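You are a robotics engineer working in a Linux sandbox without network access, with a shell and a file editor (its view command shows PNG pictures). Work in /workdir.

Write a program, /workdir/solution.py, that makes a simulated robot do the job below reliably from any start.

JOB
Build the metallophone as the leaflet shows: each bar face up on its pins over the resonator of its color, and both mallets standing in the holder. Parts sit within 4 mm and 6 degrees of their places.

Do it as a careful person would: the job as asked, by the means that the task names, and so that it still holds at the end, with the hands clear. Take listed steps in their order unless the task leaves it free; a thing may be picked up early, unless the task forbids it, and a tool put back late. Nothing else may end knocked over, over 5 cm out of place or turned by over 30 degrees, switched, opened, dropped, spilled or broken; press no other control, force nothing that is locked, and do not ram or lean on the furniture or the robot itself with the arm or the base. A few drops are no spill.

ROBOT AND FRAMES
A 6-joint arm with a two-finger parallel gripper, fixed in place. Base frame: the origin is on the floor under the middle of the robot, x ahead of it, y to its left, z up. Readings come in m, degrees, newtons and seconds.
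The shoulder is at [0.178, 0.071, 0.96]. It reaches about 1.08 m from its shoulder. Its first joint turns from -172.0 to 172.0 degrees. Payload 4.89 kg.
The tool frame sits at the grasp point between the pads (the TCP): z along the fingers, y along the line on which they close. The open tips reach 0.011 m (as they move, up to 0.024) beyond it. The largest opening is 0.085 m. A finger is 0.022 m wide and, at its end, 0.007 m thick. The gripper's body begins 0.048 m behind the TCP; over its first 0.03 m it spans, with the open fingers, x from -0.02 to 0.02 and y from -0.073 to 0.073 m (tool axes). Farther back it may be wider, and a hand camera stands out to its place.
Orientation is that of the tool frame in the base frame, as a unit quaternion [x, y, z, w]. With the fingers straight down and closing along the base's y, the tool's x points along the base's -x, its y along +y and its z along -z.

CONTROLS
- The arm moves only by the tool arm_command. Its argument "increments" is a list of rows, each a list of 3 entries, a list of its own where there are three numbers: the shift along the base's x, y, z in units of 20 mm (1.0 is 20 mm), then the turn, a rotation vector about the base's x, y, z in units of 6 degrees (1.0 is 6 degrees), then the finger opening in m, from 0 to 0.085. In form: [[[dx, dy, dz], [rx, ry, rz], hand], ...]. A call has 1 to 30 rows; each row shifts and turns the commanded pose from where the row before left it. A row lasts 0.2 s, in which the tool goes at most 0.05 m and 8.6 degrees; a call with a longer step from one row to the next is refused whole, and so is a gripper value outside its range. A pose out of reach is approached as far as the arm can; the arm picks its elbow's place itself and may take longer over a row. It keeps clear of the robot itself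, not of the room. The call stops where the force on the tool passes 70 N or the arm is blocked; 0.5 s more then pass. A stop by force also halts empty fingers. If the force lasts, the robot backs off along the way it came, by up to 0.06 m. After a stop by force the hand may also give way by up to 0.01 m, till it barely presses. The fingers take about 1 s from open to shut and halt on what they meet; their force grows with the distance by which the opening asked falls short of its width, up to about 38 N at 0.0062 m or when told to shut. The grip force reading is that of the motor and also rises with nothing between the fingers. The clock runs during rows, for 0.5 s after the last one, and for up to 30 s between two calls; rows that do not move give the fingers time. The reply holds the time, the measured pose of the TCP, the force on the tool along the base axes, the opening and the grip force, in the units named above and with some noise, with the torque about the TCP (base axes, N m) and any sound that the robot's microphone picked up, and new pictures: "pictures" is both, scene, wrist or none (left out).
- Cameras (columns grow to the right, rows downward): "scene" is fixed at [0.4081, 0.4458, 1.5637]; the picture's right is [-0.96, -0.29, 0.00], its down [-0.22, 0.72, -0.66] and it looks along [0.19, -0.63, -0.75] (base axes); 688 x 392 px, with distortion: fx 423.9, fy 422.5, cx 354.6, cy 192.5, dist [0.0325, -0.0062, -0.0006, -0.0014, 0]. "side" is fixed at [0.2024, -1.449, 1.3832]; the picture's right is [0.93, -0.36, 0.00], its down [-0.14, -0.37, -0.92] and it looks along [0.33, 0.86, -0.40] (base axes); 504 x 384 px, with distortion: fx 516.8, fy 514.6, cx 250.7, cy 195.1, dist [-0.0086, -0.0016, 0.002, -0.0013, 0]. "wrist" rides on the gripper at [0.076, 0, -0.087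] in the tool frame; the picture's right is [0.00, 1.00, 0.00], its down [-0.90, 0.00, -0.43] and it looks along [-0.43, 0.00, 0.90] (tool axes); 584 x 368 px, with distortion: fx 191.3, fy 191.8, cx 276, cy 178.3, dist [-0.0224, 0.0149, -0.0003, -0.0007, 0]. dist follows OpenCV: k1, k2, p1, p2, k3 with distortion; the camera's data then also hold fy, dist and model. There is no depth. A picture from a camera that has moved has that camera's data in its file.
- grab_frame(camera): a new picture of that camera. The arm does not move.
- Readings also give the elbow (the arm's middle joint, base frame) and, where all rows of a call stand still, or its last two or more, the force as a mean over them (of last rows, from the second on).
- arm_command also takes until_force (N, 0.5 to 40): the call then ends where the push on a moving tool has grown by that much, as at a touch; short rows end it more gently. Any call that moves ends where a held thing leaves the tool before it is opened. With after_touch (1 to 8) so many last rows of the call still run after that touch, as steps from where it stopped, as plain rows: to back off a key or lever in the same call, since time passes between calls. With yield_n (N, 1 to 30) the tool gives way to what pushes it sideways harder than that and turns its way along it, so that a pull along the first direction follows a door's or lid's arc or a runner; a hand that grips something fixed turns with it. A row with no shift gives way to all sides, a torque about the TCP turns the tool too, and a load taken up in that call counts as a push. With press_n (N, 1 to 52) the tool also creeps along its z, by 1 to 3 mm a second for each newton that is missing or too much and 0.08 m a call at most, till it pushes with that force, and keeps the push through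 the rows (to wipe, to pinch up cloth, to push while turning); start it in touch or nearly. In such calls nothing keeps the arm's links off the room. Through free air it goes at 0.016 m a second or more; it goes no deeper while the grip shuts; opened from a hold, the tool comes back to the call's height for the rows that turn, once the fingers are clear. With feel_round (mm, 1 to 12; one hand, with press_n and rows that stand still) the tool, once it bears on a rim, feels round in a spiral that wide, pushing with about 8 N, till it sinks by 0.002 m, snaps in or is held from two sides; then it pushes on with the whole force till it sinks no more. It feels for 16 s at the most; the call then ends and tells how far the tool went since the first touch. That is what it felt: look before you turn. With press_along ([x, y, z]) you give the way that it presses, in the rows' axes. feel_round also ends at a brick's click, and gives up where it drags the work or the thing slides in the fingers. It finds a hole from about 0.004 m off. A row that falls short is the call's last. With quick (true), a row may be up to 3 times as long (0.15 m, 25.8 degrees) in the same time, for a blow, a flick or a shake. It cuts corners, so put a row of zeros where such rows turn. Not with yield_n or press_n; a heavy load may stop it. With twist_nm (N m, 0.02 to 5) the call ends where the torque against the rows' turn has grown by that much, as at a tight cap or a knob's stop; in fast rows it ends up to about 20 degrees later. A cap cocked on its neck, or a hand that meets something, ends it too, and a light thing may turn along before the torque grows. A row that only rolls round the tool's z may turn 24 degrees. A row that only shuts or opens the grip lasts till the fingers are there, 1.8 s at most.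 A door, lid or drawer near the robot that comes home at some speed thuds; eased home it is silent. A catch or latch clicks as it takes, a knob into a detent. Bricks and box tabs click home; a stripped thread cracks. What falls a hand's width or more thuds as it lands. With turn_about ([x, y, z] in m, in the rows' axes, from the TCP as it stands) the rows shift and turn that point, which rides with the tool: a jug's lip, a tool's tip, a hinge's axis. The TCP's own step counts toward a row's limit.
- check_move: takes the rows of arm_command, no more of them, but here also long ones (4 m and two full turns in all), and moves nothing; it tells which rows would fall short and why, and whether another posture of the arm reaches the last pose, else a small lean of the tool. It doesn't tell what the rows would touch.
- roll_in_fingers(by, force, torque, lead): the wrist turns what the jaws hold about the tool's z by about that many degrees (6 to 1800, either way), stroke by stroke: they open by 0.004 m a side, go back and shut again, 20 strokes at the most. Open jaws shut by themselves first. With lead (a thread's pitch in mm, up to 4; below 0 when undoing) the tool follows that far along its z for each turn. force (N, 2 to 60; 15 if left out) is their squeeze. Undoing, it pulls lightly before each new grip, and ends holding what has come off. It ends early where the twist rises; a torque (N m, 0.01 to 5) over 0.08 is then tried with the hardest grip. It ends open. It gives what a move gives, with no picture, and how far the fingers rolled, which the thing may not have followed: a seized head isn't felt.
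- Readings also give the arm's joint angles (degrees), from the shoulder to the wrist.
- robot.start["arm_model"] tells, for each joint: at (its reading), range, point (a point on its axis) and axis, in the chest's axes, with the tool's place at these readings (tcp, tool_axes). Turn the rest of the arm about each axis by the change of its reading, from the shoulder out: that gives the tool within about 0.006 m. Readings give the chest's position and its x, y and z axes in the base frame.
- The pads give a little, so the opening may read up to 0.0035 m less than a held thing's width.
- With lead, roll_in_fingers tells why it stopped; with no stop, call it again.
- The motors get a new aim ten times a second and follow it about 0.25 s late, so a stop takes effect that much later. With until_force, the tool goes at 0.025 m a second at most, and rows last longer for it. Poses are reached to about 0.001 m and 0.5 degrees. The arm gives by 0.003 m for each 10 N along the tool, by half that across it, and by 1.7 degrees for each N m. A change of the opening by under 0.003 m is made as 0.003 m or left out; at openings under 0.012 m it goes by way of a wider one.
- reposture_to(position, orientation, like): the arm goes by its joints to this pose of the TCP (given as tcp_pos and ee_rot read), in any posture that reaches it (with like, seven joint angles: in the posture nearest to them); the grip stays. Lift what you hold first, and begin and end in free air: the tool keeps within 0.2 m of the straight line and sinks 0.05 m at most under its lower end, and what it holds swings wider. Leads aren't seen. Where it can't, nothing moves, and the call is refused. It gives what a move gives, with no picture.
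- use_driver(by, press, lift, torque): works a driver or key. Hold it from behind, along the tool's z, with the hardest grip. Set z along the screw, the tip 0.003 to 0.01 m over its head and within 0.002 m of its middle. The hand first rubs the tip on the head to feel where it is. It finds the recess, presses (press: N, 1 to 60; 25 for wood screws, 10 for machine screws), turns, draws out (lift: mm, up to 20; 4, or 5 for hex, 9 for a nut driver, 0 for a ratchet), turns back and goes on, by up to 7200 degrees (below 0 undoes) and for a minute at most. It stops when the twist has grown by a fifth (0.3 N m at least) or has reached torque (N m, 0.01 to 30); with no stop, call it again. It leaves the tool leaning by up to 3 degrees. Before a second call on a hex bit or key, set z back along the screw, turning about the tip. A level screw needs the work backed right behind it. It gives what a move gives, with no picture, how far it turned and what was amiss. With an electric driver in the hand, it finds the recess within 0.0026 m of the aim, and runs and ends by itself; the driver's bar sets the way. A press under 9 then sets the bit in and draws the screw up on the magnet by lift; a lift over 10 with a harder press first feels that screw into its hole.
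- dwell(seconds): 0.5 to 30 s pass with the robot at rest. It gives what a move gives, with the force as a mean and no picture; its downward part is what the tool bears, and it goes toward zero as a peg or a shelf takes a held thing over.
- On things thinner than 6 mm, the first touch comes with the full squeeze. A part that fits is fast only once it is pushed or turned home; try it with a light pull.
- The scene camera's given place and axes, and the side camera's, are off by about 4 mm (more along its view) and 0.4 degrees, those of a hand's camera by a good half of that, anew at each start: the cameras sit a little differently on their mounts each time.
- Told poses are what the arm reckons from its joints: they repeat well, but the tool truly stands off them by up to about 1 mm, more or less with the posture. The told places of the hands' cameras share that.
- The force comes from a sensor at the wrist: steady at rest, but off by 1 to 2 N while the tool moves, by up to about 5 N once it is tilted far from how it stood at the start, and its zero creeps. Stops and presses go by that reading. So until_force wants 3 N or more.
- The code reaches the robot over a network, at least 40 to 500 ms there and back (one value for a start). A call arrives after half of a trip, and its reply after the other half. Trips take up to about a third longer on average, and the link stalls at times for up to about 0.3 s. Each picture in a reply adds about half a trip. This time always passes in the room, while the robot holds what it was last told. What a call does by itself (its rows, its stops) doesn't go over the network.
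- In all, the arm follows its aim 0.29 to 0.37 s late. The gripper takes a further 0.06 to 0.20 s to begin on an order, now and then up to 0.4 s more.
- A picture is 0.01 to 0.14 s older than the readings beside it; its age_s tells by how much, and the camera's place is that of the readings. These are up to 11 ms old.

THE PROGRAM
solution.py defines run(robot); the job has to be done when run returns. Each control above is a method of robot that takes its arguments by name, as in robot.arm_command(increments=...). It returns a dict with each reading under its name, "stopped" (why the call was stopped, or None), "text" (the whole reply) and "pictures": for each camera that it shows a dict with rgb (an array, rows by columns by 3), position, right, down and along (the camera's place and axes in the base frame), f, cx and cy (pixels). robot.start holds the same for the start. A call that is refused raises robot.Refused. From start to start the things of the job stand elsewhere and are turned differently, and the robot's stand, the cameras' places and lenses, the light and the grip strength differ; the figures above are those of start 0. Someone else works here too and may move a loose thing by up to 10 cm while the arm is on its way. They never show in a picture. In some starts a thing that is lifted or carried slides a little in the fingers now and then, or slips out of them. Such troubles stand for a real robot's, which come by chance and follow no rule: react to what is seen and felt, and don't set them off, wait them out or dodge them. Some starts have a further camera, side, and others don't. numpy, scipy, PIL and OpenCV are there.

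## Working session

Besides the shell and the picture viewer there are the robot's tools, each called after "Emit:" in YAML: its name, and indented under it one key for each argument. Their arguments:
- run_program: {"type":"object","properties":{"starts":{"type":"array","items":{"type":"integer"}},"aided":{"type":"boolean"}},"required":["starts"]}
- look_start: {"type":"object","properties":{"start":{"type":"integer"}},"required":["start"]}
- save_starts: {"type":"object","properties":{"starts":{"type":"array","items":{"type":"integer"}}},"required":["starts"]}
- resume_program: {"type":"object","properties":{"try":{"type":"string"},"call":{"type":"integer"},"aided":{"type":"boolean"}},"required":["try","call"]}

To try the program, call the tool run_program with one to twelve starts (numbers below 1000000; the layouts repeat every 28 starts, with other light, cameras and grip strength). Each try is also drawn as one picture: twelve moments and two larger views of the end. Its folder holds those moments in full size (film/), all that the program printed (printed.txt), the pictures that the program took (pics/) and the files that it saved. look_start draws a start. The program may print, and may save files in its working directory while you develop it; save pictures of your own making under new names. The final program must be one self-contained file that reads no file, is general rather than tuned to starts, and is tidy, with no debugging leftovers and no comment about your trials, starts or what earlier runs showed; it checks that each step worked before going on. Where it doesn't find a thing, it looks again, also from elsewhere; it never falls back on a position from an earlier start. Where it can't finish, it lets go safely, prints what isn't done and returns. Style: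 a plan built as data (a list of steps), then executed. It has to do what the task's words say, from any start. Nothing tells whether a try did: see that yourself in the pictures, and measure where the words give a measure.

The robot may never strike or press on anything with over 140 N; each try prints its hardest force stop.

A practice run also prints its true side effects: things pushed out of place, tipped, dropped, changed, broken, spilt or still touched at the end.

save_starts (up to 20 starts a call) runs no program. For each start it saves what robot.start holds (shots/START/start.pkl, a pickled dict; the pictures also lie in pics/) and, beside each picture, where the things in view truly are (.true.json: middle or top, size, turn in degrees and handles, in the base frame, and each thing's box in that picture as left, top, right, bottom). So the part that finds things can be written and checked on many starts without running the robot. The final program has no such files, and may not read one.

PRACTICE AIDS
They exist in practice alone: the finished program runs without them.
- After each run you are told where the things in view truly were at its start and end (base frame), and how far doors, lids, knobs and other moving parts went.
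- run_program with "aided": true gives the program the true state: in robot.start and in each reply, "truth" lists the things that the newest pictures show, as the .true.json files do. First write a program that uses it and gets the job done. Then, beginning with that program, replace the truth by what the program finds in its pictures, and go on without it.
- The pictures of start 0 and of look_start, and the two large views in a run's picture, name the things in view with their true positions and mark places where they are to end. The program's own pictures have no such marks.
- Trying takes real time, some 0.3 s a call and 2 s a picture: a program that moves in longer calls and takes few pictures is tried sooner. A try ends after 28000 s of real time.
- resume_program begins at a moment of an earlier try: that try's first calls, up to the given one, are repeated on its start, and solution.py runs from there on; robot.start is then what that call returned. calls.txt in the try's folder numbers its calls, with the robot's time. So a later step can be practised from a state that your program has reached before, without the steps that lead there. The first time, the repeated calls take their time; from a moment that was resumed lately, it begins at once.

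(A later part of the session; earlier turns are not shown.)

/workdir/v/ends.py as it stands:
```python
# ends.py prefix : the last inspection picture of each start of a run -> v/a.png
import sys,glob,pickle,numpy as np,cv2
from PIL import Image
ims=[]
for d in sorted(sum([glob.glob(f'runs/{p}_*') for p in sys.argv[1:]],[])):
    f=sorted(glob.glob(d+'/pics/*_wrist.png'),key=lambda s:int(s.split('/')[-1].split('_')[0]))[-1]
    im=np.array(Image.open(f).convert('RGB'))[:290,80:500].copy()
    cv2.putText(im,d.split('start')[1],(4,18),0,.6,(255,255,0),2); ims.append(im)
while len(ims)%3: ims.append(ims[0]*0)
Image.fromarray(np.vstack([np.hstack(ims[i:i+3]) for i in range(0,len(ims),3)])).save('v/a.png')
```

```bash
cd /workdir && export OMP_NUM_THREADS=1 && python v/ends.py 034; cat v/r2.py; head -20 runs/034_start18003/calls.txt
```

```text
from v.r1 import *
run=sys.argv[1]; N=names(run); a,z=int(sys.argv[2]),int(sys.argv[3]); ims=[]
for n in N:
    if a<=int(n[:3])<=z:
        c=pic(run,n); im=cv2.resize(c['rgb'][...,:3],(292,184),interpolation=cv2.INTER_AREA).copy(); cv2.putText(im,n[:3],(3,178),0,.6,(255,255,0),2); ims.append(im)
save('v/a.png',grid(ims,6))
1 2.1 s arm_command
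2 3.0 s arm_command
3 5.4 s arm_command
4 6.3 s arm_command
5 8.7 s arm_command
6 9.6 s arm_command
7 11.9 s arm_command
8 12.8 s arm_command
9 36.2 s arm_command
10 37.1 s arm_command
11 38.5 s arm_command
12 39.4 s arm_command
13 41.6 s arm_command
14 42.5 s arm_command
15 44.3 s arm_command
16 45.2 s arm_command
17 47.0 s arm_command
18 47.9 s arm_command
19 50.1 s arm_command
20 51.0 s arm_command
```

View /workdir/v/a.png

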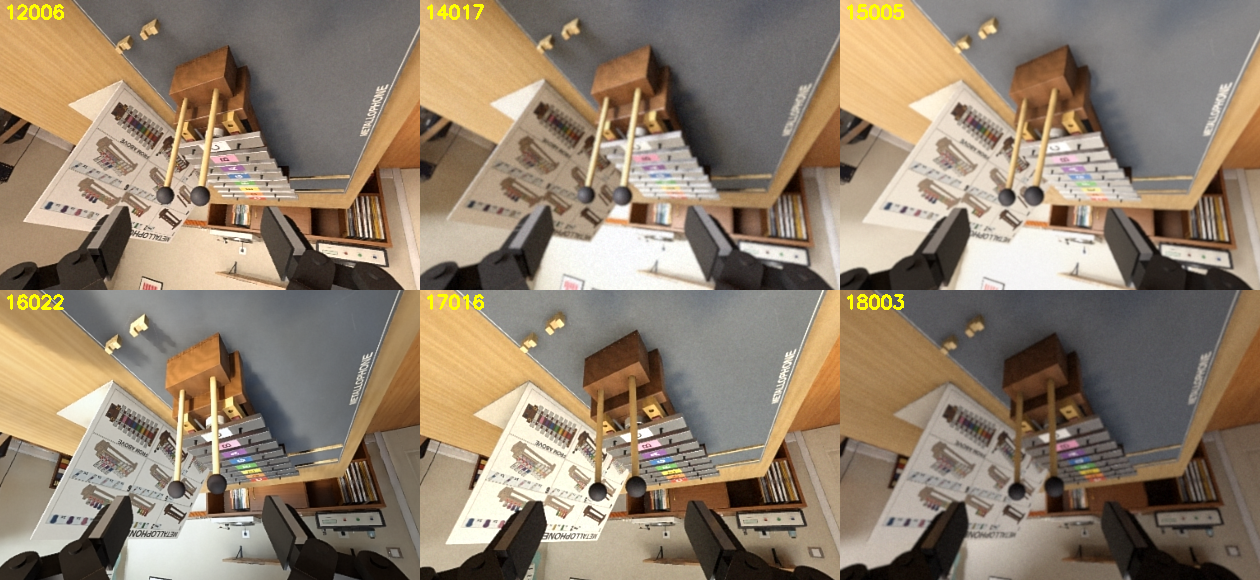

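```bash
cd /workdir && sed -n 1,480p solution.py | cut -c1-130 | head -c 29000
```

```text
"""Build the metallophone: resonators, pin rails, tone bars and mallets, in the leaflet's order.

Every part has a small 3D model. Parts are found by searching the pictures for their outlines and
colours, and measured by fitting the model's edges to the hand camera's pictures. Grasps are chosen
with a model of the arm and the hand, so that they reach and stay clear at both ends of a carry.
Lengths are in metres and angles in degrees unless a name says otherwise.
"""
from collections import namedtuple
from functools import cached_property, lru_cache, partial
from itertools import permutations, product

import cv2
import numpy as np
from numpy.linalg import inv as inverse
from scipy.spatial.transform import Rotation

MM = 0.001
X, Y, Z = np.eye(3)


# ---------------------------------------------------------------- poses

def unit(v):
    return v / np.maximum(np.linalg.norm(v, axis=-1, keepdims=True), 1e-12)


def turn(axis, degrees):
    return Rotation.from_rotvec(np.radians(degrees)[..., None] * axis).as_matrix()


def rotvec(rotation):
    return Rotation.from_matrix(rotation).as_rotvec(degrees=True)


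def pose(position=(0, 0, 0), rotation=np.eye(3)):
    """A 4 x 4 pose, or a stack of them."""
    position, rotation = np.asarray(position, float), np.asarray(rotation, float)
    out = np.zeros(np.broadcast_shapes(position.shape[:-1], rotation.shape[:-2]) + (4, 4))
    out[..., :3, :3], out[..., :3, 3], out[..., 3, 3] = rotation, position, 1
    return out


def apply(T, points):
    return np.asarray(points, float) @ np.swapaxes(T[..., :3, :3], -1, -2) + T[..., None, :3, 3]


def shifted(T, by):
    return pose(T[..., :3, 3] + by, T[..., :3, :3])


def nudge(step):
    """The pose of a small step: a shift in metres, then a rotation vector in radians."""
    return pose(step[..., :3], Rotation.from_rotvec(step[..., 3:]).as_matrix())


def step_of(T):
    return np.r_[T[:3, 3], Rotation.from_matrix(T[:3, :3]).as_rotvec()]


def axes_from(z, x):
    """The rotation with this z axis and with its x axis as near to x as can be."""
    z = unit(np.asarray(z, float))
    y = unit(np.cross(z, x))
    return np.stack(np.broadcast_arrays(np.cross(y, z), y, z), -1)


def sin(degrees):
    return np.sin(np.radians(degrees))


def cos(degrees):
    return np.cos(np.radians(degrees))


def angle(a, b):
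    return np.degrees(np.arccos(np.clip(np.sum(unit(a) * unit(b), -1), -1, 1)))


# ---------------------------------------------------------------- models of the things

Outline = namedtuple('Outline', 'places tangents outs tones weights')


class Shape:
    """Solids (boxes, and rods along z), with the edges and colours that a picture shows of them.

    It is built in millimetres. An edge has a tone: -1 where the feature is darker than what
    surrounds it, +1 where it is lighter, 0 for either.
    """

    def __init__(self):
        self.boxes, self.rods, self.colours = np.zeros((0, 6)), np.zeros((0, 5)), {}
        self.edges, self.flanks = np.zeros((0, 14)), np.zeros((0, 9))

    def _edge(self, places, tangents, outs, faces, tone, weight):
        columns = np.broadcast_arrays(places * MM, tangents, outs, faces)
        self.edges = np.r_[self.edges, np.hstack(columns + (np.tile([tone, weight], (len(places), 1)),))]

    def _flank(self, middle, axis, radius, tone, weight=1.0):
        self.flanks = np.r_[self.flanks, [[*np.multiply(middle, MM), *axis, side * radius * MM, tone, weight]
                                          for side in (-1, 1)]]

    def line(self, a, b, faces=(Z, Z), weight=1.0):
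        a, b = np.array(a, float), np.array(b, float)
        count = max(2, round(np.linalg.norm(b - a) / 4))
        self._edge(a + np.outer((np.arange(count) + 0.5) / count, b - a), unit(b - a), *faces, 0, weight)

    def circle(self, centre, radius, face=Z, tone=0):
        count = 12 if radius < 7 else 28
        outs = turn(Z, 360 * (np.arange(count) + 0.5) / count) @ X
        self._edge(centre + radius * outs, np.cross(Z, outs), outs, face, tone, 1)

    def box(self, xs, ys, zs, weight=1.0):
        low, high = np.array([sorted(xs), sorted(ys), sorted(zs)], float).T
        self.boxes = np.r_[self.boxes, [np.r_[low + high, high - low] * MM / 2]]
        for corner, axis in product(product((0, 1), repeat=3), range(3)):
            if weight and not corner[axis] and high[axis] - low[axis] > 4:
                a, faces = np.where(corner, high, low), np.delete(np.diag(2.0 * np.array(corner) - 1), axis, 0)
                self.line(a, np.where(np.arange(3) == axis, high, a), faces, weight)

    def rod(self, x, y, zs, radius, tone=0):
        self.rods = np.r_[self.rods, [np.array([x, y, np.mean(zs), radius, np.ptp(zs) / 2]) * MM]]
        count = max(3, round(np.ptp(zs) / 3))
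        for z in min(zs) + np.ptp(zs) * (np.arange(count) + 0.5) / count:
            self._flank((x, y, z), Z, radius, tone)

    def ball(self, z, radius):
        self.rods = np.r_[self.rods, [np.array([0, 0, z, 0.9 * radius, 0.8 * radius]) * MM]]
        for axis in product((-1, 0, 1), (-1, 0, 1), (0.2, 1.2)):
            self._flank((0, 0, z), unit(np.array(axis)), radius, -1, 2.5)

    def paint(self, colour, xs, ys, zs, face=0 * Z, unseen=1.0):
        """Note spots of this colour; with a face, they show only from that side, and count as unseen from the other."""
        self.colours[colour] = np.array(list(product(xs, ys, zs))) * MM, face, unseen

    def outline(self, eye, stride=1):
        """The edge points for an eye at this place, or for each of several; those turned away weigh nothing."""
        eye, edges, flanks = eye[..., None, :], self.edges[::stride], self.flanks[::stride]
        sight = eye - edges[:, :3]
        facing = np.maximum(np.sum(sight * edges[:, 6:9], -1), np.sum(sight * edges[:, 9:12], -1)) > 0
        fixed = [np.broadcast_to(edges[:, k:k + 3], sight.shape) for k in (0, 3, 6)]
        axes, radii = flanks[:, 3:6], flanks[:, 6:7]
        across = np.cross(axes, eye - flanks[:, :3])
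        share = np.minimum(np.abs(radii) / np.maximum(np.linalg.norm(across, axis=-1, keepdims=True), 1e-9), 0.999)
        outs = share * np.cross(unit(across), axes) + np.sign(radii) * np.sqrt(1 - share ** 2) * unit(across)
        rounded = [flanks[:, :3] + np.abs(radii) * outs, np.broadcast_to(axes, outs.shape), outs]
        return Outline(*(np.concatenate(pair, -2) for pair in zip(fixed, rounded)), np.r_[edges[:, 12], flanks[:, 7]],
                       np.concatenate([facing * edges[:, 13], np.broadcast_to(flanks[:, 8], outs.shape[:-1])], -1))

    def hides(self, eye, points, skin):
        """Which points lie behind the solids, taken as thinner by skin, for an eye at this place."""
        rays = points - eye
        rays[np.abs(rays) < 1e-9] = 1e-9
        hidden = np.zeros(len(points), bool)
        for box in self.boxes:
            a, b = (box[:3] - box[3:] + skin - eye) / rays, (box[:3] + box[3:] - skin - eye) / rays
            enter, leave = np.minimum(a, b).max(1), np.maximum(a, b).min(1)
            hidden |= (enter < leave) & (enter < 1) & (leave > 0)
        flat = np.sum(rays[:, :2] ** 2, 1)
        for x, y, z, radius, half in self.rods:
            offset = eye[:2] - (x, y)
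            middle = -(rays[:, :2] @ offset) / flat
            square = middle ** 2 - (offset @ offset - (radius - skin) ** 2) / flat
            span = np.sqrt(np.maximum(square, 0))
            a, b = (z - half + skin - eye[2]) / rays[:, 2], (z + half - skin - eye[2]) / rays[:, 2]
            enter, leave = np.maximum(middle - span, np.minimum(a, b)), np.minimum(middle + span, np.maximum(a, b))
            hidden |= (square > 0) & (enter < leave) & (enter < 1) & (leave > 0)
        return hidden

    def distance(self, points):
        """How far the points are from the solids; below zero inside them."""
        overs = [np.abs(points - box[:3]) - box[3:] for box in self.boxes]
        for x, y, z, radius, half in self.rods:
            overs.append(np.stack([np.hypot(points[..., 0] - x, points[..., 1] - y) - radius,
                                   np.abs(points[..., 2] - z) - half], -1))
        return np.min([np.linalg.norm(np.maximum(over, 0), axis=-1) + np.minimum(over.max(-1), 0)
                       for over in overs], 0)

    @cached_property
    def bounds(self):
        """The middle and the half sizes of the box around all solids."""
        middles = np.r_[self.boxes[:, :3], self.rods[:, :3]]
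        halves = np.r_[self.boxes[:, 3:], self.rods[:, [3, 3, 4]]]
        low, high = (middles - halves).min(0), (middles + halves).max(0)
        return (low + high) / 2, (high - low) / 2

    @cached_property
    def skin(self):
        """Points spread over the solids' surfaces."""
        rings = turn(Z, np.arange(0, 360, 45)) @ X
        found = [self.edges[::3, :3]]
        for x, y, z, radius, half in self.rods:
            found += [(x, y, z + level) + radius * rings for level in np.linspace(-half, half, 2 + int(half / 0.008))]
        return np.concatenate(found)

    @cached_property
    def core(self):
        """Points spread through the solids."""
        middle, half = self.bounds
        points = middle + half * np.random.default_rng(0).uniform(-1, 1, (4000, 3))
        return points[self.distance(points) < -0.5 * MM][:60]

    def surface(self, random, count):
        """Random points on and in the solids."""
        points = self.bounds[0] + self.bounds[1] * random.uniform(-1, 1, (count, 3))
        return points[self.distance(points) < 0][:int(count * min(1, self.bounds[1].max() / 0.2) ** 3)]


class Body:
    """A shape at a pose, which is None until it has been found."""

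    stances = [np.eye(3)]  # the ways it lies on a flat top, with its length along x
    repeats = np.zeros((0, 3))  # shifts that leave it looking much the same
    rolls = False  # whether it is round about its z axis
    letter = None  # what is printed on its face

    def __init__(self, name, shape, at=None):
        self.name, self.shape, self.pose = name, shape, at

    @property
    def middle(self):
        return apply(self.pose, [self.shape.bounds[0]])[0]

    @property
    def room_axes(self):
        """The room's axes at the body's middle, as a pose in its own frame."""
        return pose(self.shape.bounds[0], self.pose[:3, :3].T)

    def distance(self, points, limit=0.03):
        """How far the points are from this body, up to the limit."""
        local, (middle, half) = apply(inverse(self.pose), points), self.shape.bounds
        near = np.all(np.abs(local - middle) < half + np.asarray(limit)[..., None], -1)
        found = np.full(near.shape, np.inf)
        if near.any():
            found[near] = self.shape.distance(local[near])
        return np.minimum(found, limit)

    def hides(self, eye, points, skin):
        back = inverse(self.pose)
        local, eye = apply(back, points), apply(back, [eye])[0]
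        middle, half = self.shape.bounds
        near = np.linalg.norm(np.cross(unit(local - eye), middle - eye), axis=1) < np.linalg.norm(half)
        hidden = np.zeros(len(points), bool)
        if near.any():
            hidden[near] = self.shape.hides(eye, local[near], skin)
        return hidden


# The kit, in millimetres. The frame's origin is on the mat under the middle of its row of holes,
# and its y axis points to its wide end.
NOTES = [('red', 'low C', 0), ('orange', 'D', 2), ('yellow', 'E', 4), ('green', 'F', 5),
         ('blue', 'G', 7), ('purple', 'A', 9), ('pink', 'B', 11), ('white', 'high C', 12)]
HOLE_ROW = 140 - 40.0 * np.arange(8)
FRAME_TOP, HOLDER_TOP, HOLDER_FLOOR, MAT_THICKNESS = 76, 54, 8, 9
PEG_Y, PEG_HEIGHT, RAIL_SLANT = 171, 12, 0.0588
COLLAR, FOOT, RAIL_TOP, FELT_TOP, PIN_TOP, BAR_THICKNESS = 12, 3.5, 14, 17, 33, 8
MALLET_X, MALLET_Y = 24, -200


def rail_x(y):
    """How far the rails run from the frame's middle line."""
    return 46.25 + RAIL_SLANT * y


class Frame(Body):
    stances, repeats = [turn(Z, 90)], np.outer((-0.04, 0.04), Y)

    def __init__(self):
        shape = Shape()
        shape.box((-26, 26), (-161, 161), (FRAME_TOP - 10, FRAME_TOP), 0.5)
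        shape.box((-76, 76), (161, 181), (0, FRAME_TOP), 0.5)
        shape.box((-55.5, 55.5), (-161, -181), (0, FRAME_TOP), 0.5)
        shape.box((-42, 42), (-181, -218), (0, HOLDER_TOP), 0.5)
        for side in (-1, 1):
            shape.box((side * 34, side * 44), (-161, 161), (6, 16), 0)
            shape.circle((side * MALLET_X, MALLET_Y, HOLDER_TOP), 4.4, tone=-1)
            for y in (PEG_Y, -PEG_Y):
                shape.rod(side * rail_x(y), y, (FRAME_TOP, FRAME_TOP + PEG_HEIGHT - 1), 3, 1)
        for y in HOLE_ROW:
            shape.circle((0, y, FRAME_TOP), 13.6)
        shape.paint('walnut', (-20, 20), np.linspace(-200, 170, 12), [FRAME_TOP - 7])
        super().__init__('frame', shape)


class Mat(Body):
    """The kit's mat along x, with the battens for the bars and the cradles for the mallets."""

    def __init__(self):
        shape = Shape()
        shape.box((-439.5, 439.5), (-168, 168), (-MAT_THICKNESS, 0))
        for x in (-391.5, -268, 268, 391.5):
            shape.box((x - 4, x + 4), (64 if x < 0 else -158, 160), (0, 7), 0)
        for x, y in product((-372, -260), (-96, -144)):
            shape.box((x - 4, x + 4), (y - 12, y + 12), (0, 11), 0)
        shape.paint('grey', np.linspace(-425, 425, 7), (-155, 155), [0])
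        super().__init__('mat', shape)


class Leaflet(Body):
    stances = [turn(X, 60)]

    def __init__(self):
        shape = Shape()
        shape.box((-210, 210), (0, 297), (-3, 0))
        shape.box((-209, 209), (1, 296), (-60, -1), 0)
        shape.paint('white', np.linspace(-203, 203, 5), (6, 100, 200, 291), [0])
        super().__init__('leaflet', shape)


# ---------------------------------------------------------------- model of the robot

OPEN = 0.085
HAND_CAMERA = pose((0.0756, 0, -0.0866), axes_from((-0.431, 0, 0.9024), Y))
SHOULDER = np.array([0.06, 0, 0.96])
SIDE_STEP, WRIST_LINK, TOOL_LINK, LONGEST_SPAN = 0.134, 0.1, 0.242, 0.797

Posture = namedtuple('Posture', 'wrist across out forearm span roll lean')


def fingertip(opening):
    """How far the fingertips reach beyond the TCP at this opening."""
    return np.sqrt(0.0575 ** 2 - (opening / 2 - 0.0057) ** 2) - 0.033


def hand_links(opening):
    """One finger's links as (y, z) of both ends, half their thickness, and half their width along x."""
    pad, tip = opening / 2, fingertip(opening)
    knuckle, heel = (pad + 0.0075, tip - 0.0445), (pad + 0.0255, tip - 0.051)
    crank = (0.055 + 0.007 * opening / OPEN, -0.0635 - 0.0235 * opening / OPEN)
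    return [((pad + 0.0037, tip - 0.0037), (pad + 0.0037, tip - 0.036), 0.0037, 0.011),
            ((pad + 0.008, tip - 0.041), heel, 0.007, 0.0135),
            (knuckle, (0.0132, -0.0775), 0.007, 0.0195),
            (heel, crank, 0.007, 0.0135),
            (crank, (0.0306, -0.0835), 0.007, 0.0135)]


def hand_blocks(opening):
    """Corners of the blocks that make up the hand, in the tool's frame."""
    blocks = [np.array(list(product((-0.02, 0.02), (-0.03, 0.03), (-0.053, -0.08)))),
              np.array(list(product((-0.032, 0.032), (-0.042, 0.042), (-0.074, -0.09))))]
    for (a, b, thick, wide), side in product(hand_links(opening), (-1, 1)):
        along = unit(np.subtract(b, a)) * thick
        across = np.array([along[1], -along[0]])
        ends = [end + sign * across for end in (a - along, b + along) for sign in (-1, 1)]
        blocks.append(np.array([(x, side * y, z) for y, z in ends for x in (-wide, wide)]))
    return blocks


@lru_cache(maxsize=64)
def hand_balls(opening):
    """The hand as balls (x, y, z, radius) in the tool's frame, the bulky parts with room to spare."""
    balls = [(0, 0, -0.1, 0.046), (0, 0, -0.135, 0.052), (0, 0, -0.18, 0.055), (0, 0, -TOOL_LINK, 0.065),
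             (0.081, 0, -0.098, 0.027), (0.055, 0, -0.125, 0.025), (-0.05, 0, -0.125, 0.027)]
    links = hand_links(opening)
    for side in (-1, 1):
        balls += [(x, side * (opening / 2 + y), fingertip(opening), 0) for x in (-0.011, 0, 0.011) for y in (0, 0.007)]
        for index, (a, b, thick, wide) in enumerate(links):
            spare = 2 * MM if index else 0
            balls += [(x, side * y, z, thick + spare) for y, z in np.linspace(a, b, (5, 2, 3, 3, 2)[index])
                      for x in np.linspace(thick - wide, wide - thick, 2 if index else 3)]
    return np.array(balls)


def posture(tools):
    """Where the arm's wrist stands for these tool poses, how far the arm is stretched and its last joints turned."""
    x, z = tools[..., :3, 0], tools[..., :3, 2]
    wrist = tools[..., :3, 3] - TOOL_LINK * z
    ahead, left, _ = np.moveaxis(wrist - SHOULDER, -1, 0)
    heading = np.arctan2(left, ahead) - np.arcsin(SIDE_STEP / np.maximum(np.hypot(ahead, left), SIDE_STEP))
    across = np.stack([-np.sin(heading), np.cos(heading), 0 * heading], -1)
    out = unit(np.cross(z, across))
    forearm = wrist - WRIST_LINK * out - SIDE_STEP * across
    roll = np.degrees(np.arctan2(np.sum(np.cross(x, out) * z, -1), -np.sum(x * out, -1)))
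    return Posture(wrist, across, out, forearm, np.linalg.norm(forearm - SHOULDER, axis=-1), roll,
                   np.abs(angle(z, across) - 90))


def strain(tools):
    """How awkward these tool poses are for the arm; infinite where it cannot take them."""
    arm, tilt = posture(tools), angle(tools[..., :3, 2], -Z)
    able = (arm.span < LONGEST_SPAN) & (arm.span > 0.2) & (np.abs(arm.roll) < 168) & (arm.lean < 62) & (tilt < 93)
    cost = (np.maximum(arm.span - 0.755, 0) / 0.035) ** 2 + 0.5 * (arm.roll / 170) ** 4 + (tilt / 45) ** 2
    return np.where(able, cost, np.inf)


def robot_balls(tools, opening):
    """The middles and radii of balls that cover the hand and the wrist."""
    hand, arm = hand_balls(opening), posture(tools)
    joints = [arm.wrist - WRIST_LINK * arm.out, arm.forearm + SIDE_STEP / 2 * arm.across, arm.forearm]
    return np.concatenate([apply(tools, hand[:, :3]), np.stack(joints, -2)], -2), np.r_[hand[:, 3], 0.065, 0.065, 0.07]


def sweep(start, end, stride, degrees=7.5):
    """Tool poses on the straight way from start to end, with the last joint turning evenly inside its range."""
    rolls = posture(np.array([start, end])).roll
    count = int(max(np.linalg.norm(end[:3, 3] - start[:3, 3]) / stride, 1e-3) + 0.999)
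    while True:
        share = np.linspace(0, 1, count + 1)[:, None]
        places, z = (start[:3, k] + share * (end[:3, k] - start[:3, k]) for k in (3, 2))
        out = posture(pose(places, axes_from(z, X + Y))).out
        way = pose(places, axes_from(z, -out) @ turn(Z, np.interp(share[:, 0], (0, 1), rolls)))
        widest = np.linalg.norm(rotvec(way[1:, :3, :3] @ np.swapaxes(way[:-1, :3, :3], 1, 2)), axis=1).max()
        if widest <= degrees:
            return way[1:]
        count = int(count * widest / degrees) + 1


# ---------------------------------------------------------------- the parts and the ways to hold them

# tools: tool poses in the part's frame that hold it alike, given its symmetry. stops: how often the part
# has to be set down and taken anew, at the least, before it can go to its seat.
Grip = namedtuple('Grip', 'tools width cost stops')
AWKWARD = 2.0  # grips that cost this much are considered only where the others fail
DOWN = np.diag([-1.0, 1.0, -1.0])


def tilted(degrees):
    """The tool pointing down and leaning about its closing line; above zero its camera is the lower side."""
    return turn(Y, -degrees) @ DOWN


def grip(point, rotation, width, bite, turns, cost=0.0, stops=0):
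    """A grip of this width whose fingertips reach by bite beyond a point of the part (all in mm)."""
    tool = pose(np.multiply(point, MM) - rotation[:, 2] * (fingertip(width * MM) - bite * MM), rotation)
    return Grip(pose(rotation=turn(Z, np.arange(turns) * 360 / turns)) @ tool, width * MM, cost, stops)


class Part(Body):
    """A loose part. Its seat is its place in the frame's axes, and it starts to engage at entry above that.

    keys are the points that engage. It counts as placed once it has been let go over its seat, and as
    seated while the pictures show it there. lead is the likeliest pose that a search has turned up for it.
    """

    funnel = [(1.3, 99)]  # stages of engaging: how far off the keys may be, and how much deeper they then get (mm)
    touch = 10, 1.5 * MM  # the force and the length of step with which it feels for its seat
    longest_drop = 3 * MM  # how far above its seat it may be let go
    rests = [np.eye(3)]  # the ways to set it down on the mat
    leans = [np.eye(3)]  # how it may lean when it is let go there, to tip into its rest
    sway = 0  # by about how many degrees it leans in its seat
    faintest = 0.5  # the least support with which pictures confirm it in the seat where it was placed

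    def __init__(self, name, shape, seat, entry, grips, keys):
        super().__init__(name, shape)
        self.seat, self.entry, self.keys = seat, entry * MM, np.array(keys) * MM
        self.grips = [hold for hold in grips if self.admits(hold)]
        self.placed, self.seated, self.misses, self.lead = False, False, [], None

    def admits(self, hold):
        """Whether the open hand gets into this grip with no more than a brush against the part."""
        balls = hand_balls(min(hold.width + 8 * MM, OPEN))
        return np.all(self.shape.distance(apply(hold.tools[0], balls[:, :3])) > balls[:, 3] - 1 * MM)

    def catches(self, gaps):
        """How plausible it is that the part should catch with its keys this far from their places."""
        misses, depths = np.hypot(gaps[:, 0], gaps[:, 1]) / MM, (self.entry - gaps[:, 2]) / MM
        free = sum(depth * (misses < off) for off, depth in self.funnel)
        return np.exp(-((depths - free) / 0.7) ** 2) + 0.15 * (depths > 1.5) * (depths < free) + 0.01


class Tube(Part):
    """A resonator along z, with its origin in the middle of its mouth."""

    funnel, faintest, rolls = [(2.6, FOOT), (0.9, 99)], 0.42, True

    def __init__(self, index):
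        colour, _, semitone = NOTES[index]
        shape, length = Shape(), 81.9 / 2 ** (semitone / 12) - 3
        shape.rod(0, 0, (-COLLAR, 0), 16)
        shape.rod(0, 0, (FOOT - length, -COLLAR), 12.8)
        shape.rod(0, 0, (-length, FOOT - length), 11)
        shape.circle((0, 0, 0), 16)
        shape.circle((0, 0, 0), 10, tone=-1)
        shape.circle((0, 0, -COLLAR), 16, -Z)
        shape.circle((0, 0, FOOT - length), 12.8, -Z)
        shape.paint(colour, (-8.5, 8.5), (-8.5, 8.5), (-1, -COLLAR, 6 - length))
        grips = [grip((0, 0, -COLLAR / 2), tilted(tilt), 32, 4 + abs(tilt) / 20, 24, 0.4 * (tilt < 0))
                 for tilt in range(-60, 76, 5)]
        grips += [grip((0, 0, z), tilted(side * tilt), 32, 4, 24, AWKWARD + abs(z + 6) / 10, int(tilt > 75))
                  for z in (-1, -6, -11, -16) for side in (-1, 1) for tilt in range(30, 141, 10) if z > -tilt / 4]
```

```bash
cd /workdir && sed -n 1160,1560p solution.py | head -c 29500
```

```text
        self._send([[[0, 0, 0], [0, 0, 0], self.opening]], pictures='wrist')
        return self.view(self.reply['pictures']['wrist'])


# ---------------------------------------------------------------- the bench and what lies on it

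WORKSPACE = ((0.3, 1.2), (-0.8, 0.6), (0.66, 1.1))
BENCH_HEIGHTS = (0.70, 0.80)
SURE, LIKELY, UNLIKELY = 0.66, 0.48, 0.27
SEATED = 4 * MM
# Scopes of a search: for a part that lies as usual, in any way, on top of something, or away from all look-alikes.
USUAL, TOPPLED, RAISED, BROAD = range(4)
VIEW_SLACK, MOUNT_SLACK = spreads(0.25, 0.04), spreads(3, 0.3)


class Bench:
    """What is known of the things on the table."""

    def __init__(self, parts):
        self.frame, self.mat, self.leaflet, self.parts = Frame(), Mat(), Leaflet(), parts
        self.level = None  # the height of the mat's top
        self.random = np.random.default_rng(0)

    def things(self, *but):
        return [thing for thing in [self.frame, self.mat, self.leaflet] + self.parts
                if thing.pose is not None and thing not in but]

    def obstacles(self, *but):
        """The things, and also the seats of parts that were left there and have not been seen since."""
        return self.things(*but) + [Body(part.name, part.shape, self.frame.pose @ part.seat)
                                    for part in self.missing if part.placed]

    @property
    def built(self):
        return [self.frame] + [part for part in self.parts if part.seated]

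    @property
    def missing(self):
        return [part for part in self.parts if part.pose is None]

    def region(self, middle, half):
        """The space over the table within half of this place."""
        heights = (self.level - (MAT_THICKNESS + 5) * MM, self.level + 0.25)
        return tuple((middle[k] - half[k], middle[k] + half[k]) for k in range(2)) + (heights,)

    def guesses(self, part, views, region, scope):
        """Poses to start a part's search from."""
        shape, others, random = part.shape, self.things(part), self.random
        levels = self.level + np.array([-MAT_THICKNESS, 1 if isinstance(part, (Tube, Rail)) else 9]) * MM
        if isinstance(part, Tube):
            rises = (12 * MM, FRAME_TOP * MM) if scope == RAISED else (0,)
            return np.concatenate([tube_guesses(shape, views, region, levels + rise, others, random, scope == USUAL)
                                   for rise in rises])
        stances = part.stances[:1] if scope == USUAL else part.stances
        found = [along_edges(shape, stance, views, levels, random, 16000 if k < 2 else 4000)
                 for k, stance in enumerate(stances)]
        if scope == RAISED:
            lines = raised_lines(views, region, self.level, others, random)
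            found += [along_lines(shape, stance, lines, random) for stance in stances[:3]]
        return np.concatenate(found)

    def find(self, part, views, least, region, scope):
        """Search these views for a part; a find that is not clear enough only becomes its lead."""
        others = self.things(part)
        masked = [other for other in others if isinstance(other, Part) and not other.seated]
        for view in views:
            view.leave_out(masked + [self.leaflet] * (scope == BROAD))
        guesses = self.guesses(part, views, region, scope)
        score = search(part, guesses, views, region, others, self.random, part.lead, scope == BROAD)
        part.lead, part.pose = (part.pose, None) if score < least else (None, part.pose)
        if part.pose is not None and part.letter:
            read_letter(part, views)
        elif part.pose is not None and isinstance(part, Mallet) and lies_flat(part):  # only its cradles keep it level
            part.pose = levelled(part, part.rests if part.middle[2] < self.level + 11 * MM else part.stances[:1])

    def find_missing(self, views, least, region=None):
        """Search for the missing parts; the plain and clear finds come first, as they rule out false ones."""
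        region = region or self.region(self.frame.pose[:3, 3], (0.36, 0.56))
        rounds = [(SURE, scope) for scope in (USUAL, TOPPLED, BROAD, RAISED)]
        for needed, scope in rounds + [((SURE + least) / 2, scope) for scope in (BROAD, TOPPLED)] + [(least, RAISED)]:
            for part in sorted(self.missing, key=lambda part: [Bar, Rail, Mallet, Tube].index(type(part))):
                self.find(part, views, needed, region, scope)

    def find_fixtures(self, views):
        """Search for the frame, the leaflet and the mat, three times each; gives whether all were found."""
        for thing in self.things():
            thing.pose = None
        for thing in (self.frame, self.leaflet, self.mat):
            region, levels = WORKSPACE, BENCH_HEIGHTS
            if thing is not self.frame:
                region = self.region(self.frame.pose[:3, 3], (0.36, 0.56))
                levels = self.level + np.array([-MAT_THICKNESS, 1]) * MM
            for _ in range(3):
                guesses = along_edges(thing.shape, thing.stances[0], views, levels, self.random, 16000)
                score = search(thing, guesses, views, region, self.things(thing), self.random, thing.pose)
            if score < LIKELY:
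                thing.pose = None
                return False
            self.level = self.frame.pose[2, 3]
        if self.mat.pose[:3, 0] @ self.frame.pose[:3, 1] < 0:  # its long battens are at the frame's wide end
            self.mat.pose = self.mat.pose @ pose(rotation=turn(Z, 180))
        return True

    def refine_fixtures(self, views):
        """Measure them anew from closer views; gives whether these show them about where they were."""
        for thing in (self.frame, self.leaflet, self.mat, self.frame):
            guesses = thing.pose @ nudge(self.random.normal(0, spreads(8, 1), (1500, 6)))
            score = search(thing, guesses, views, WORKSPACE, [], self.random)
            self.calibrate(views)
        return score > LIKELY

    def calibrate(self, views):
        """Fit the things and the seat of the hand's camera to all these views at once."""
        things, self.mat.pose[2, 3] = self.things(self.leaflet), self.frame.pose[2, 3]
        loose = {thing: spreads(4, 2) for thing in things}
        for thing in things:
            if lies_flat(thing) or thing in (self.frame, self.mat) and levelled(thing) is not None:
                thing.pose, loose[thing] = levelled(thing), spreads(4, (0.02, 0.02, 2))
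        pivots = {thing: thing.room_axes for thing in things}
        fit(loose, views, self.things(), (5, 3), mount=MOUNT_SLACK, pivots=pivots)
        fit(loose, views, self.things(), (2.5, 2), slack=VIEW_SLACK, mount=MOUNT_SLACK, pivots=pivots)
        self.level = self.mat.pose[2, 3] = self.frame.pose[2, 3]

    def measure(self, part, view):
        """Correct the pose of a loose part from a close view; gives whether the view shows it there."""
        before, others, bonus = part.pose, self.things(), 1.2 if lies_flat(part) else 1.0
        fit({part: spreads(1.5, 4)}, [view], others, (6, 4, 2.5, 2))
        trials, part.pose = [(support(part, [view], others), part.pose)], before
        if levelled(part) is not None:
            fit_level(part, [view], others, (6, 4, 2.5, 2), 0.5)
            trials.append((bonus * support(part, [view], others), part.pose))
        score, part.pose = max(trials, key=lambda trial: trial[0])
        if part.rolls:
            part.pose = pose(part.pose[:3, 3], axes_from(part.pose[:3, 2], before[:3, 0]))
        if part.letter:
            read_letter(part, [view])
        return score > LIKELY

    def forget_moved(self, views, place, distance):
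        """Forget the loose parts near this place that the views should show but do not; gives whether there are any."""
        missing = self.missing
        for part in self.things(self.mat, self.leaflet, *self.built):
            before, others = part.pose, self.things()
            if part.distance(place[None], distance)[0] < distance and agreement(part, views, others)[1] > 20:
                fit({part: spreads(2, 2)}, views, others, (3, 2))
                score = support(part, views, others)
                part.pose = before if score > UNLIKELY else None
        return self.missing != missing

    def built_support(self, views):
        """How well these views confirm the frame and what is seated on it, and how many points that is of."""
        shares, counts = np.transpose([agreement(thing, views, self.things()) for thing in self.built])
        return shares @ counts / (counts.sum() + 15), counts.sum()

    def register(self, view):
        """Move the frame and all that is seated on it to where this view shows them; gives whether it confirms them."""
        top = apply(self.frame.pose, [FRAME_TOP * MM * Z])[0]
        upright = pose(np.r_[top[:2], self.level], axes_from(Z, self.frame.pose[:3, 0]))
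        self.move_built(upright @ inverse(self.frame.pose))
        rigid = {thing: spreads(0.001, 0.001) for thing in self.built}
        fit(rigid, [view], self.things(), (5, 3), slack=spreads(1.5, 0.2))
        fit(rigid, [view], self.things(), (2, 1.5), slack=spreads(0.5, 0.1))
        confirmed = self.built_support([view])[0] > 0.4
        if confirmed:
            self.move_built(view.told @ view.mount @ inverse(view.pose))
        view.slack = np.eye(4)
        return confirmed

    def follow_frame(self, views):
        """If these views show that the frame has been moved, search for it and move what is built with it."""
        before, (share, count) = self.frame.pose, self.built_support(views)
        if share < UNLIKELY and count > 100:
            steps = self.random.normal(0, spreads((50, 50, 0), (0, 0, 8)), (20000, 6))
            score = search(self.frame, before @ nudge(steps), views, WORKSPACE, [self.leaflet], self.random)
            found, self.frame.pose = self.frame.pose, before
            if score > UNLIKELY:
                self.move_built(found @ inverse(before))

    def move_built(self, motion):
        for thing in self.built:
            thing.pose = motion @ thing.pose

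    def seat_of(self, part):
        """Where the part belongs; a bar follows the pins of the two rails."""
        seat = self.frame.pose @ part.seat
        if isinstance(part, Bar):
            pins = np.concatenate([apply(rail.pose, np.outer(Rail.PINS * MM, X) + FELT_TOP * MM * Z)
                                   for rail in self.parts if isinstance(rail, Rail)])
            ends = np.array([pins[np.linalg.norm(pins - key, axis=1).argmin()] for key in apply(seat, part.keys)])
            seat = pose(ends.mean(0) + BAR_THICKNESS * MM * seat[:3, 2], axes_from(seat[:3, 2], ends[1] - ends[0]))
        return seat

    def sits(self, part, views):
        """Check whether these views show the part in its seat; if not, it counts as missing."""
        leans = self.seat_of(part) @ nudge(self.random.normal(0, spreads(0, (part.sway, part.sway, 0)), (300, 6)))
        part.pose = seat = leans[rate(part.shape, leans, views, [], 1.5 * MM).argmax()]
        fit({part: spreads(1, 1.5)}, views, self.things(), (5, 3, 2, 1.5))
        miss = np.linalg.norm(apply(part.pose, part.keys) - apply(seat, part.keys), axis=1).max()
        part.seated = miss < SEATED and support(part, views, self.things()) > (part.faintest if part.placed else SURE)
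        part.pose = seat if part.seated else None
        if part.seated:
            fit({part: spreads((0.3, 0.3, 0.01), (0.01, 0.01, 0.2))}, views, self.things(), (2, 1.5))
        return part.seated


# ---------------------------------------------------------------- choosing grips and ways

STAND_OFF = 0.05
TRAVEL_HEIGHT = 0.1
DETOUR = 8.0  # the cost from which on it pays to look for a better way
SPARES = 7 * MM, 4 * MM, 1.6 * MM  # by how much each finger stands clear of a part, as far as there is room

# The part is taken with grip.tools[take], and brought with grip.tools[leave] to a rest or, if that is None, its seat.
Carry = namedtuple('Carry', 'cost grip take leave rest drop')


def backed(tools, distance):
    return shifted(tools, -distance * tools[..., :3, 2])


def crowding(bench, middles, radii, obstacles):
    """A cost that grows as these sets of balls come near the obstacles or the table; infinite where they touch."""
    gaps = [middles[..., 2] - bench.level + MAT_THICKNESS * MM]
    gaps += [obstacle.distance(middles, radii + 0.02) for obstacle in obstacles]
    gaps = (np.array(gaps) - radii).min(-1)
    return np.where(gaps.min(0) > 0.5 * MM, np.sum(np.exp(-gaps / (4 * MM)) - np.exp(-5), 0), np.inf)


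def access(bench, part, at, hold, spare=SPARES[1]):
    """For each variant of a grip, the cost of taking or leaving the part at this pose, or at each of these."""
    tools = at[..., None, :, :] @ hold.tools
    above = shifted(backed(tools, STAND_OFF), 0.04 * Z)
    cost = np.where(np.isfinite(strain(above)), strain(tools), np.inf)
    worst = np.zeros(cost.shape)
    for way in (tools, backed(tools, 0.012), backed(tools, 0.03), above):
        able = np.isfinite(cost + worst)
        if able.any():
            balls = robot_balls(way[able], min(hold.width + 2 * spare, OPEN))
            worst[able] = np.maximum(worst[able], crowding(bench, *balls, bench.obstacles(part)))
    for miss in part.misses:
        cost += 3 * np.exp(-np.sum(((tools - miss)[..., :3, :] / (1, 1, 0.3, 0.015)) ** 2, (-1, -2)))
    return cost + worst + hold.cost / 2


def letting_go(bench, part, at, hold, longest):
    """For each variant of a grip, the cost of leaving the part at this pose or these, and from how far above."""
    drops = np.arange(1.5 * MM, longest, 3.5 * MM)
    costs = np.array([access(bench, part, shifted(at, drop * Z), hold) + (drop / 0.012) ** 2 for drop in drops])
    return costs.min(0), drops[costs.argmin(0)]


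def on_mat(bench, point):
    return np.all(np.abs(apply(inverse(bench.mat.pose), [point])[0, :2]) < bench.mat.shape.bounds[1][:2])


def resting_poses(bench, part):
    """Poses in which the part can lie free on the strip of mat in front of the frame."""
    places = apply(bench.frame.pose, list(product(np.arange(-0.2, -0.07, 0.015), np.arange(-0.16, 0.17, 0.04), [0])))
    poses = []
    for rest, yaw in product(part.rests, range(0, 360, 30)):
        rotation = bench.frame.pose[:3, :3] @ turn(Z, yaw) @ rest
        some = pose(places - rotation @ part.shape.bounds[0], rotation)
        some = shifted(some, np.outer(bench.level - lowest(part.shape, some), Z))
        points = np.concatenate([apply(some, part.shape.skin[::3]) + rise * Z for rise in (0, 0.05, 0.09)], 1)
        inside = np.abs(apply(inverse(bench.mat.pose), points))[..., :2].max(1)
        room = np.min([thing.distance(points, 0.06).min(1) for thing in bench.things(part, bench.mat)], 0)
        room = np.minimum(room, 2 * (bench.mat.shape.bounds[1][1] - inside[:, 1]))
        room[inside[:, 0] > 0.24] = 0
        if room.max() > 6 * MM:
            poses.append(some[room.argmax()])
    return np.array(poses).reshape(-1, 4, 4)


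def leaning(part, rests):
    """For each of these resting poses, the poses from which the part tips into it."""
    tipped = rests[:, None] @ pose(rotation=part.leans)
    points = apply(tipped, part.shape.skin)
    feet = points[..., 2].argmin(-1)[..., None, None]
    flat = np.broadcast_to(apply(rests, part.shape.skin)[:, None], points.shape)
    return shifted(tipped, np.take_along_axis(flat - points, feet, 2)[:, :, 0])


def pair(hold, at, takes, goal, leaves, reversal=0.0):
    """The cheapest variants to take and to leave a part with, counting the wrist's turn and the part's reversal."""
    rolls = posture(at @ hold.tools).roll[:, None] - posture(goal @ hold.tools).roll
    costs = takes[:, None] + leaves + np.abs(rolls) / 900 + reversal * (1 - np.eye(len(takes)))
    return (costs.min(), hold, *np.unravel_index(costs.argmin(), costs.shape))


def choose_carry(bench, part, takes):
    """The cheapest way to bring the part to its seat, or to a rest from which it can be taken there.

    takes lists the grips to choose from, each with what it costs to take the part with its variants.
    """
    takes = sorted([take for take in takes if np.isfinite(take[1]).any()],
                   key=lambda take: take[1].min() + take[0].stops)
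    best, seat = Carry(np.inf, *[None] * 5), bench.seat_of(part)
    for hold, costs in takes:
        if not hold.stops and costs.min() < best.cost:
            leaves, drops = letting_go(bench, part, seat, hold, part.longest_drop)
            way = pair(hold, part.pose, costs, seat, leaves, DETOUR if part.letter else 0)
            best = min(best, Carry(*way, None, drops[way[3]]), key=lambda carry: carry.cost)
    rests = resting_poses(bench, part) if takes and best.cost > DETOUR else []
    if len(rests):
        onward = np.full(len(rests), 4 * DETOUR)
        for hold in [hold for hold in part.grips if hold.cost < AWKWARD]:
            costs = access(bench, part, rests, hold).min(1) + 1.5 * DETOUR * hold.stops
            if np.any(costs < onward):
                costs += 0 if hold.stops else letting_go(bench, part, seat, hold, part.longest_drop)[0].min()
                onward = np.minimum(onward, costs)
        onward = np.add.outer(onward + 1, np.linalg.norm(rotvec(part.leans), axis=1) / 20).ravel()
        rests = leaning(part, rests).reshape(-1, 4, 4)
        for hold, costs in takes[:20]:
            leaves, drops = letting_go(bench, part, rests, hold, 13 * MM)
            leaves += onward[:, None]
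            rest = leaves.min(1).argmin()
            way = pair(hold, part.pose, costs, rests[rest], leaves[rest])
            best = min(best, Carry(*way, rests[rest], drops[rest, way[3]]), key=lambda carry: carry.cost)
    return best


def usable_grips(part):
    """The grips that can get hold of the part as it lies: a flat one slips out of jaws that close aslant."""
    flat = not part.rolls and lies_flat(part)
    return [hold for hold in part.grips if not flat or abs((part.pose @ hold.tools[0])[2, 1]) < 0.1]


def choose_take(bench, part):
    """The best carry for a loose part, and by how much each finger is to stand clear of it."""
    options = []
    for limit, spare in product((AWKWARD, np.inf), SPARES):
        takes = [(hold, access(bench, part, part.pose, hold, spare))
                 for hold in usable_grips(part) if hold.cost < limit]
        options.append((choose_carry(bench, part, takes), spare))
        if options[-1][0].cost < DETOUR:
            break
    return min(options, key=lambda option: option[0].cost - option[1] / (2 * MM))


def shoves(bar):
    """Ways to move a flat bar with the shut fingers: its motions on the way, and the holds that push it so."""
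    half = bar.shape.bounds[1] / MM
    for end, side, degrees in product((-1, 1), (-1, 1), (7, 11)):  # swinging one end aside
        pivot = pose(-end * half * X * MM)
        yield (pivot @ pose(rotation=turn(Z, -end * side * np.linspace(0, degrees, 3))) @ inverse(pivot),
               [grip((half + np.abs(hand @ (11, 7.4, 0)) + (-lap, 4, 0)) * (end, side, 0), hand, 0, 2.5, 1)
                for hand in turn(Z, (0, 90, 180, 270)) @ DOWN for lap in (5, 11)])
    for end, length in product((-1, 1), (0.03, 0.06, 0.1, 0.15, 0.21, 0.28)):  # sliding it endwise
        yield (pose(np.outer(np.linspace(0, -end * length, 6), X)),
               [grip((end * (half[0] + 11.4), 11 * sin(lean), 11 * sin(abs(lean)) - 2.5),
                     turn(X, lean) @ turn(Z, yaw) @ DOWN, 0, 0, 1)
                for yaw in (-90, 90) for lean in (0, -25, 25, -45, 45)])


def choose_shove(bench, part):
    """The bar to push so that the fingers get at the part, and the tool's poses on the way; None if no push helps."""
    best, skin = (np.inf, None, None), apply(part.pose, part.shape.skin)
    for bar in bench.things(*bench.built):
        if bar.letter and abs(bar.pose[2, 2]) > cos(10) and bar.distance(skin).min() < 0.02:
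            before, level = bar.pose, pose(bar.middle, axes_from(Z, bar.pose[:3, 0]))
            for motions, holds in shoves(bar):
                poses = level @ motions @ inverse(level) @ before
                swept = apply(poses, bar.shape.core)
                if on_mat(bench, poses[-1, :3, 3]) and all(
                        thing.distance(swept).min() > 0 for thing in bench.obstacles(bar, bench.mat, part)):
                    costs = np.array([access(bench, bar, level @ motions, hold, 0).max() for hold in holds])
                    if costs.min() < best[0]:
                        bar.pose = poses[-1]
                        onward = min(access(bench, part, part.pose, hold).min() for hold in usable_grips(part))
                        cost = costs.min() + onward + np.linalg.norm(motions[-1, :3, 3]) / 0.05
                        bar.pose, way = before, level @ motions @ holds[costs.argmin()].tools[0]
                        best = min(best, (cost, bar, way), key=lambda option: option[0])
    return best[1:]


def rising(tool, rise):
    """Poses that raise the tool: straight up as far as the arm reaches, and from there on drawn toward it."""
    inward = unit((SHOULDER - tool[:3, 3]) * (X + Y))
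    rises = np.linspace(0, max(rise, 0), 8)[:, None, None] * Z
    options = shifted(tool, rises + np.outer(np.arange(25) * 4 * MM, inward))
    pulls = np.argmax(posture(options).span < LONGEST_SPAN, 1)
    return ([options[np.argmax(pulls > 0) - 1, 0]] if pulls[-1] and not pulls[0] else []) + [options[-1, pulls[-1]]]


def way_out(tool, opening, held, obstacles):
    """Tool poses that draw the hand and the points that it holds from under what overhangs them, if anything does."""
    middles, radii = robot_balls(tool, opening)
    middles, radii = np.r_[middles, apply(tool, held)], np.r_[radii, np.zeros(len(held))]
    rises, options = np.outer(np.arange(1, 21) * 6 * MM, Z), []
    moves = product((0.015, 0.03, 0.06, 0.1, 0.15), (0.01, 0.003, 0.02), range(0, 360, 30))
    for length, lift, heading in [(0, 0, 0), *moves]:
        up, out = lift * Z, lift * Z + turn(Z, heading) @ X * length
        points = middles + np.r_[np.linspace(up, out, round(length / 0.005)), out + rises][:, None]
        gaps = np.min([obstacle.distance(points, radii + 1 * MM) for obstacle in obstacles], 0) - radii
        scrape = np.sum(np.maximum(-0.5 * MM - gaps, 0)) + (0 if np.isfinite(strain(shifted(tool, out))) else 1)
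        options.append((scrape + length / 20, [shifted(tool, up), shifted(tool, out)] if length else []))
        if scrape < 1 * MM:
            return options[-1][1]
    return min(options, key=lambda option: option[0])[1]
```

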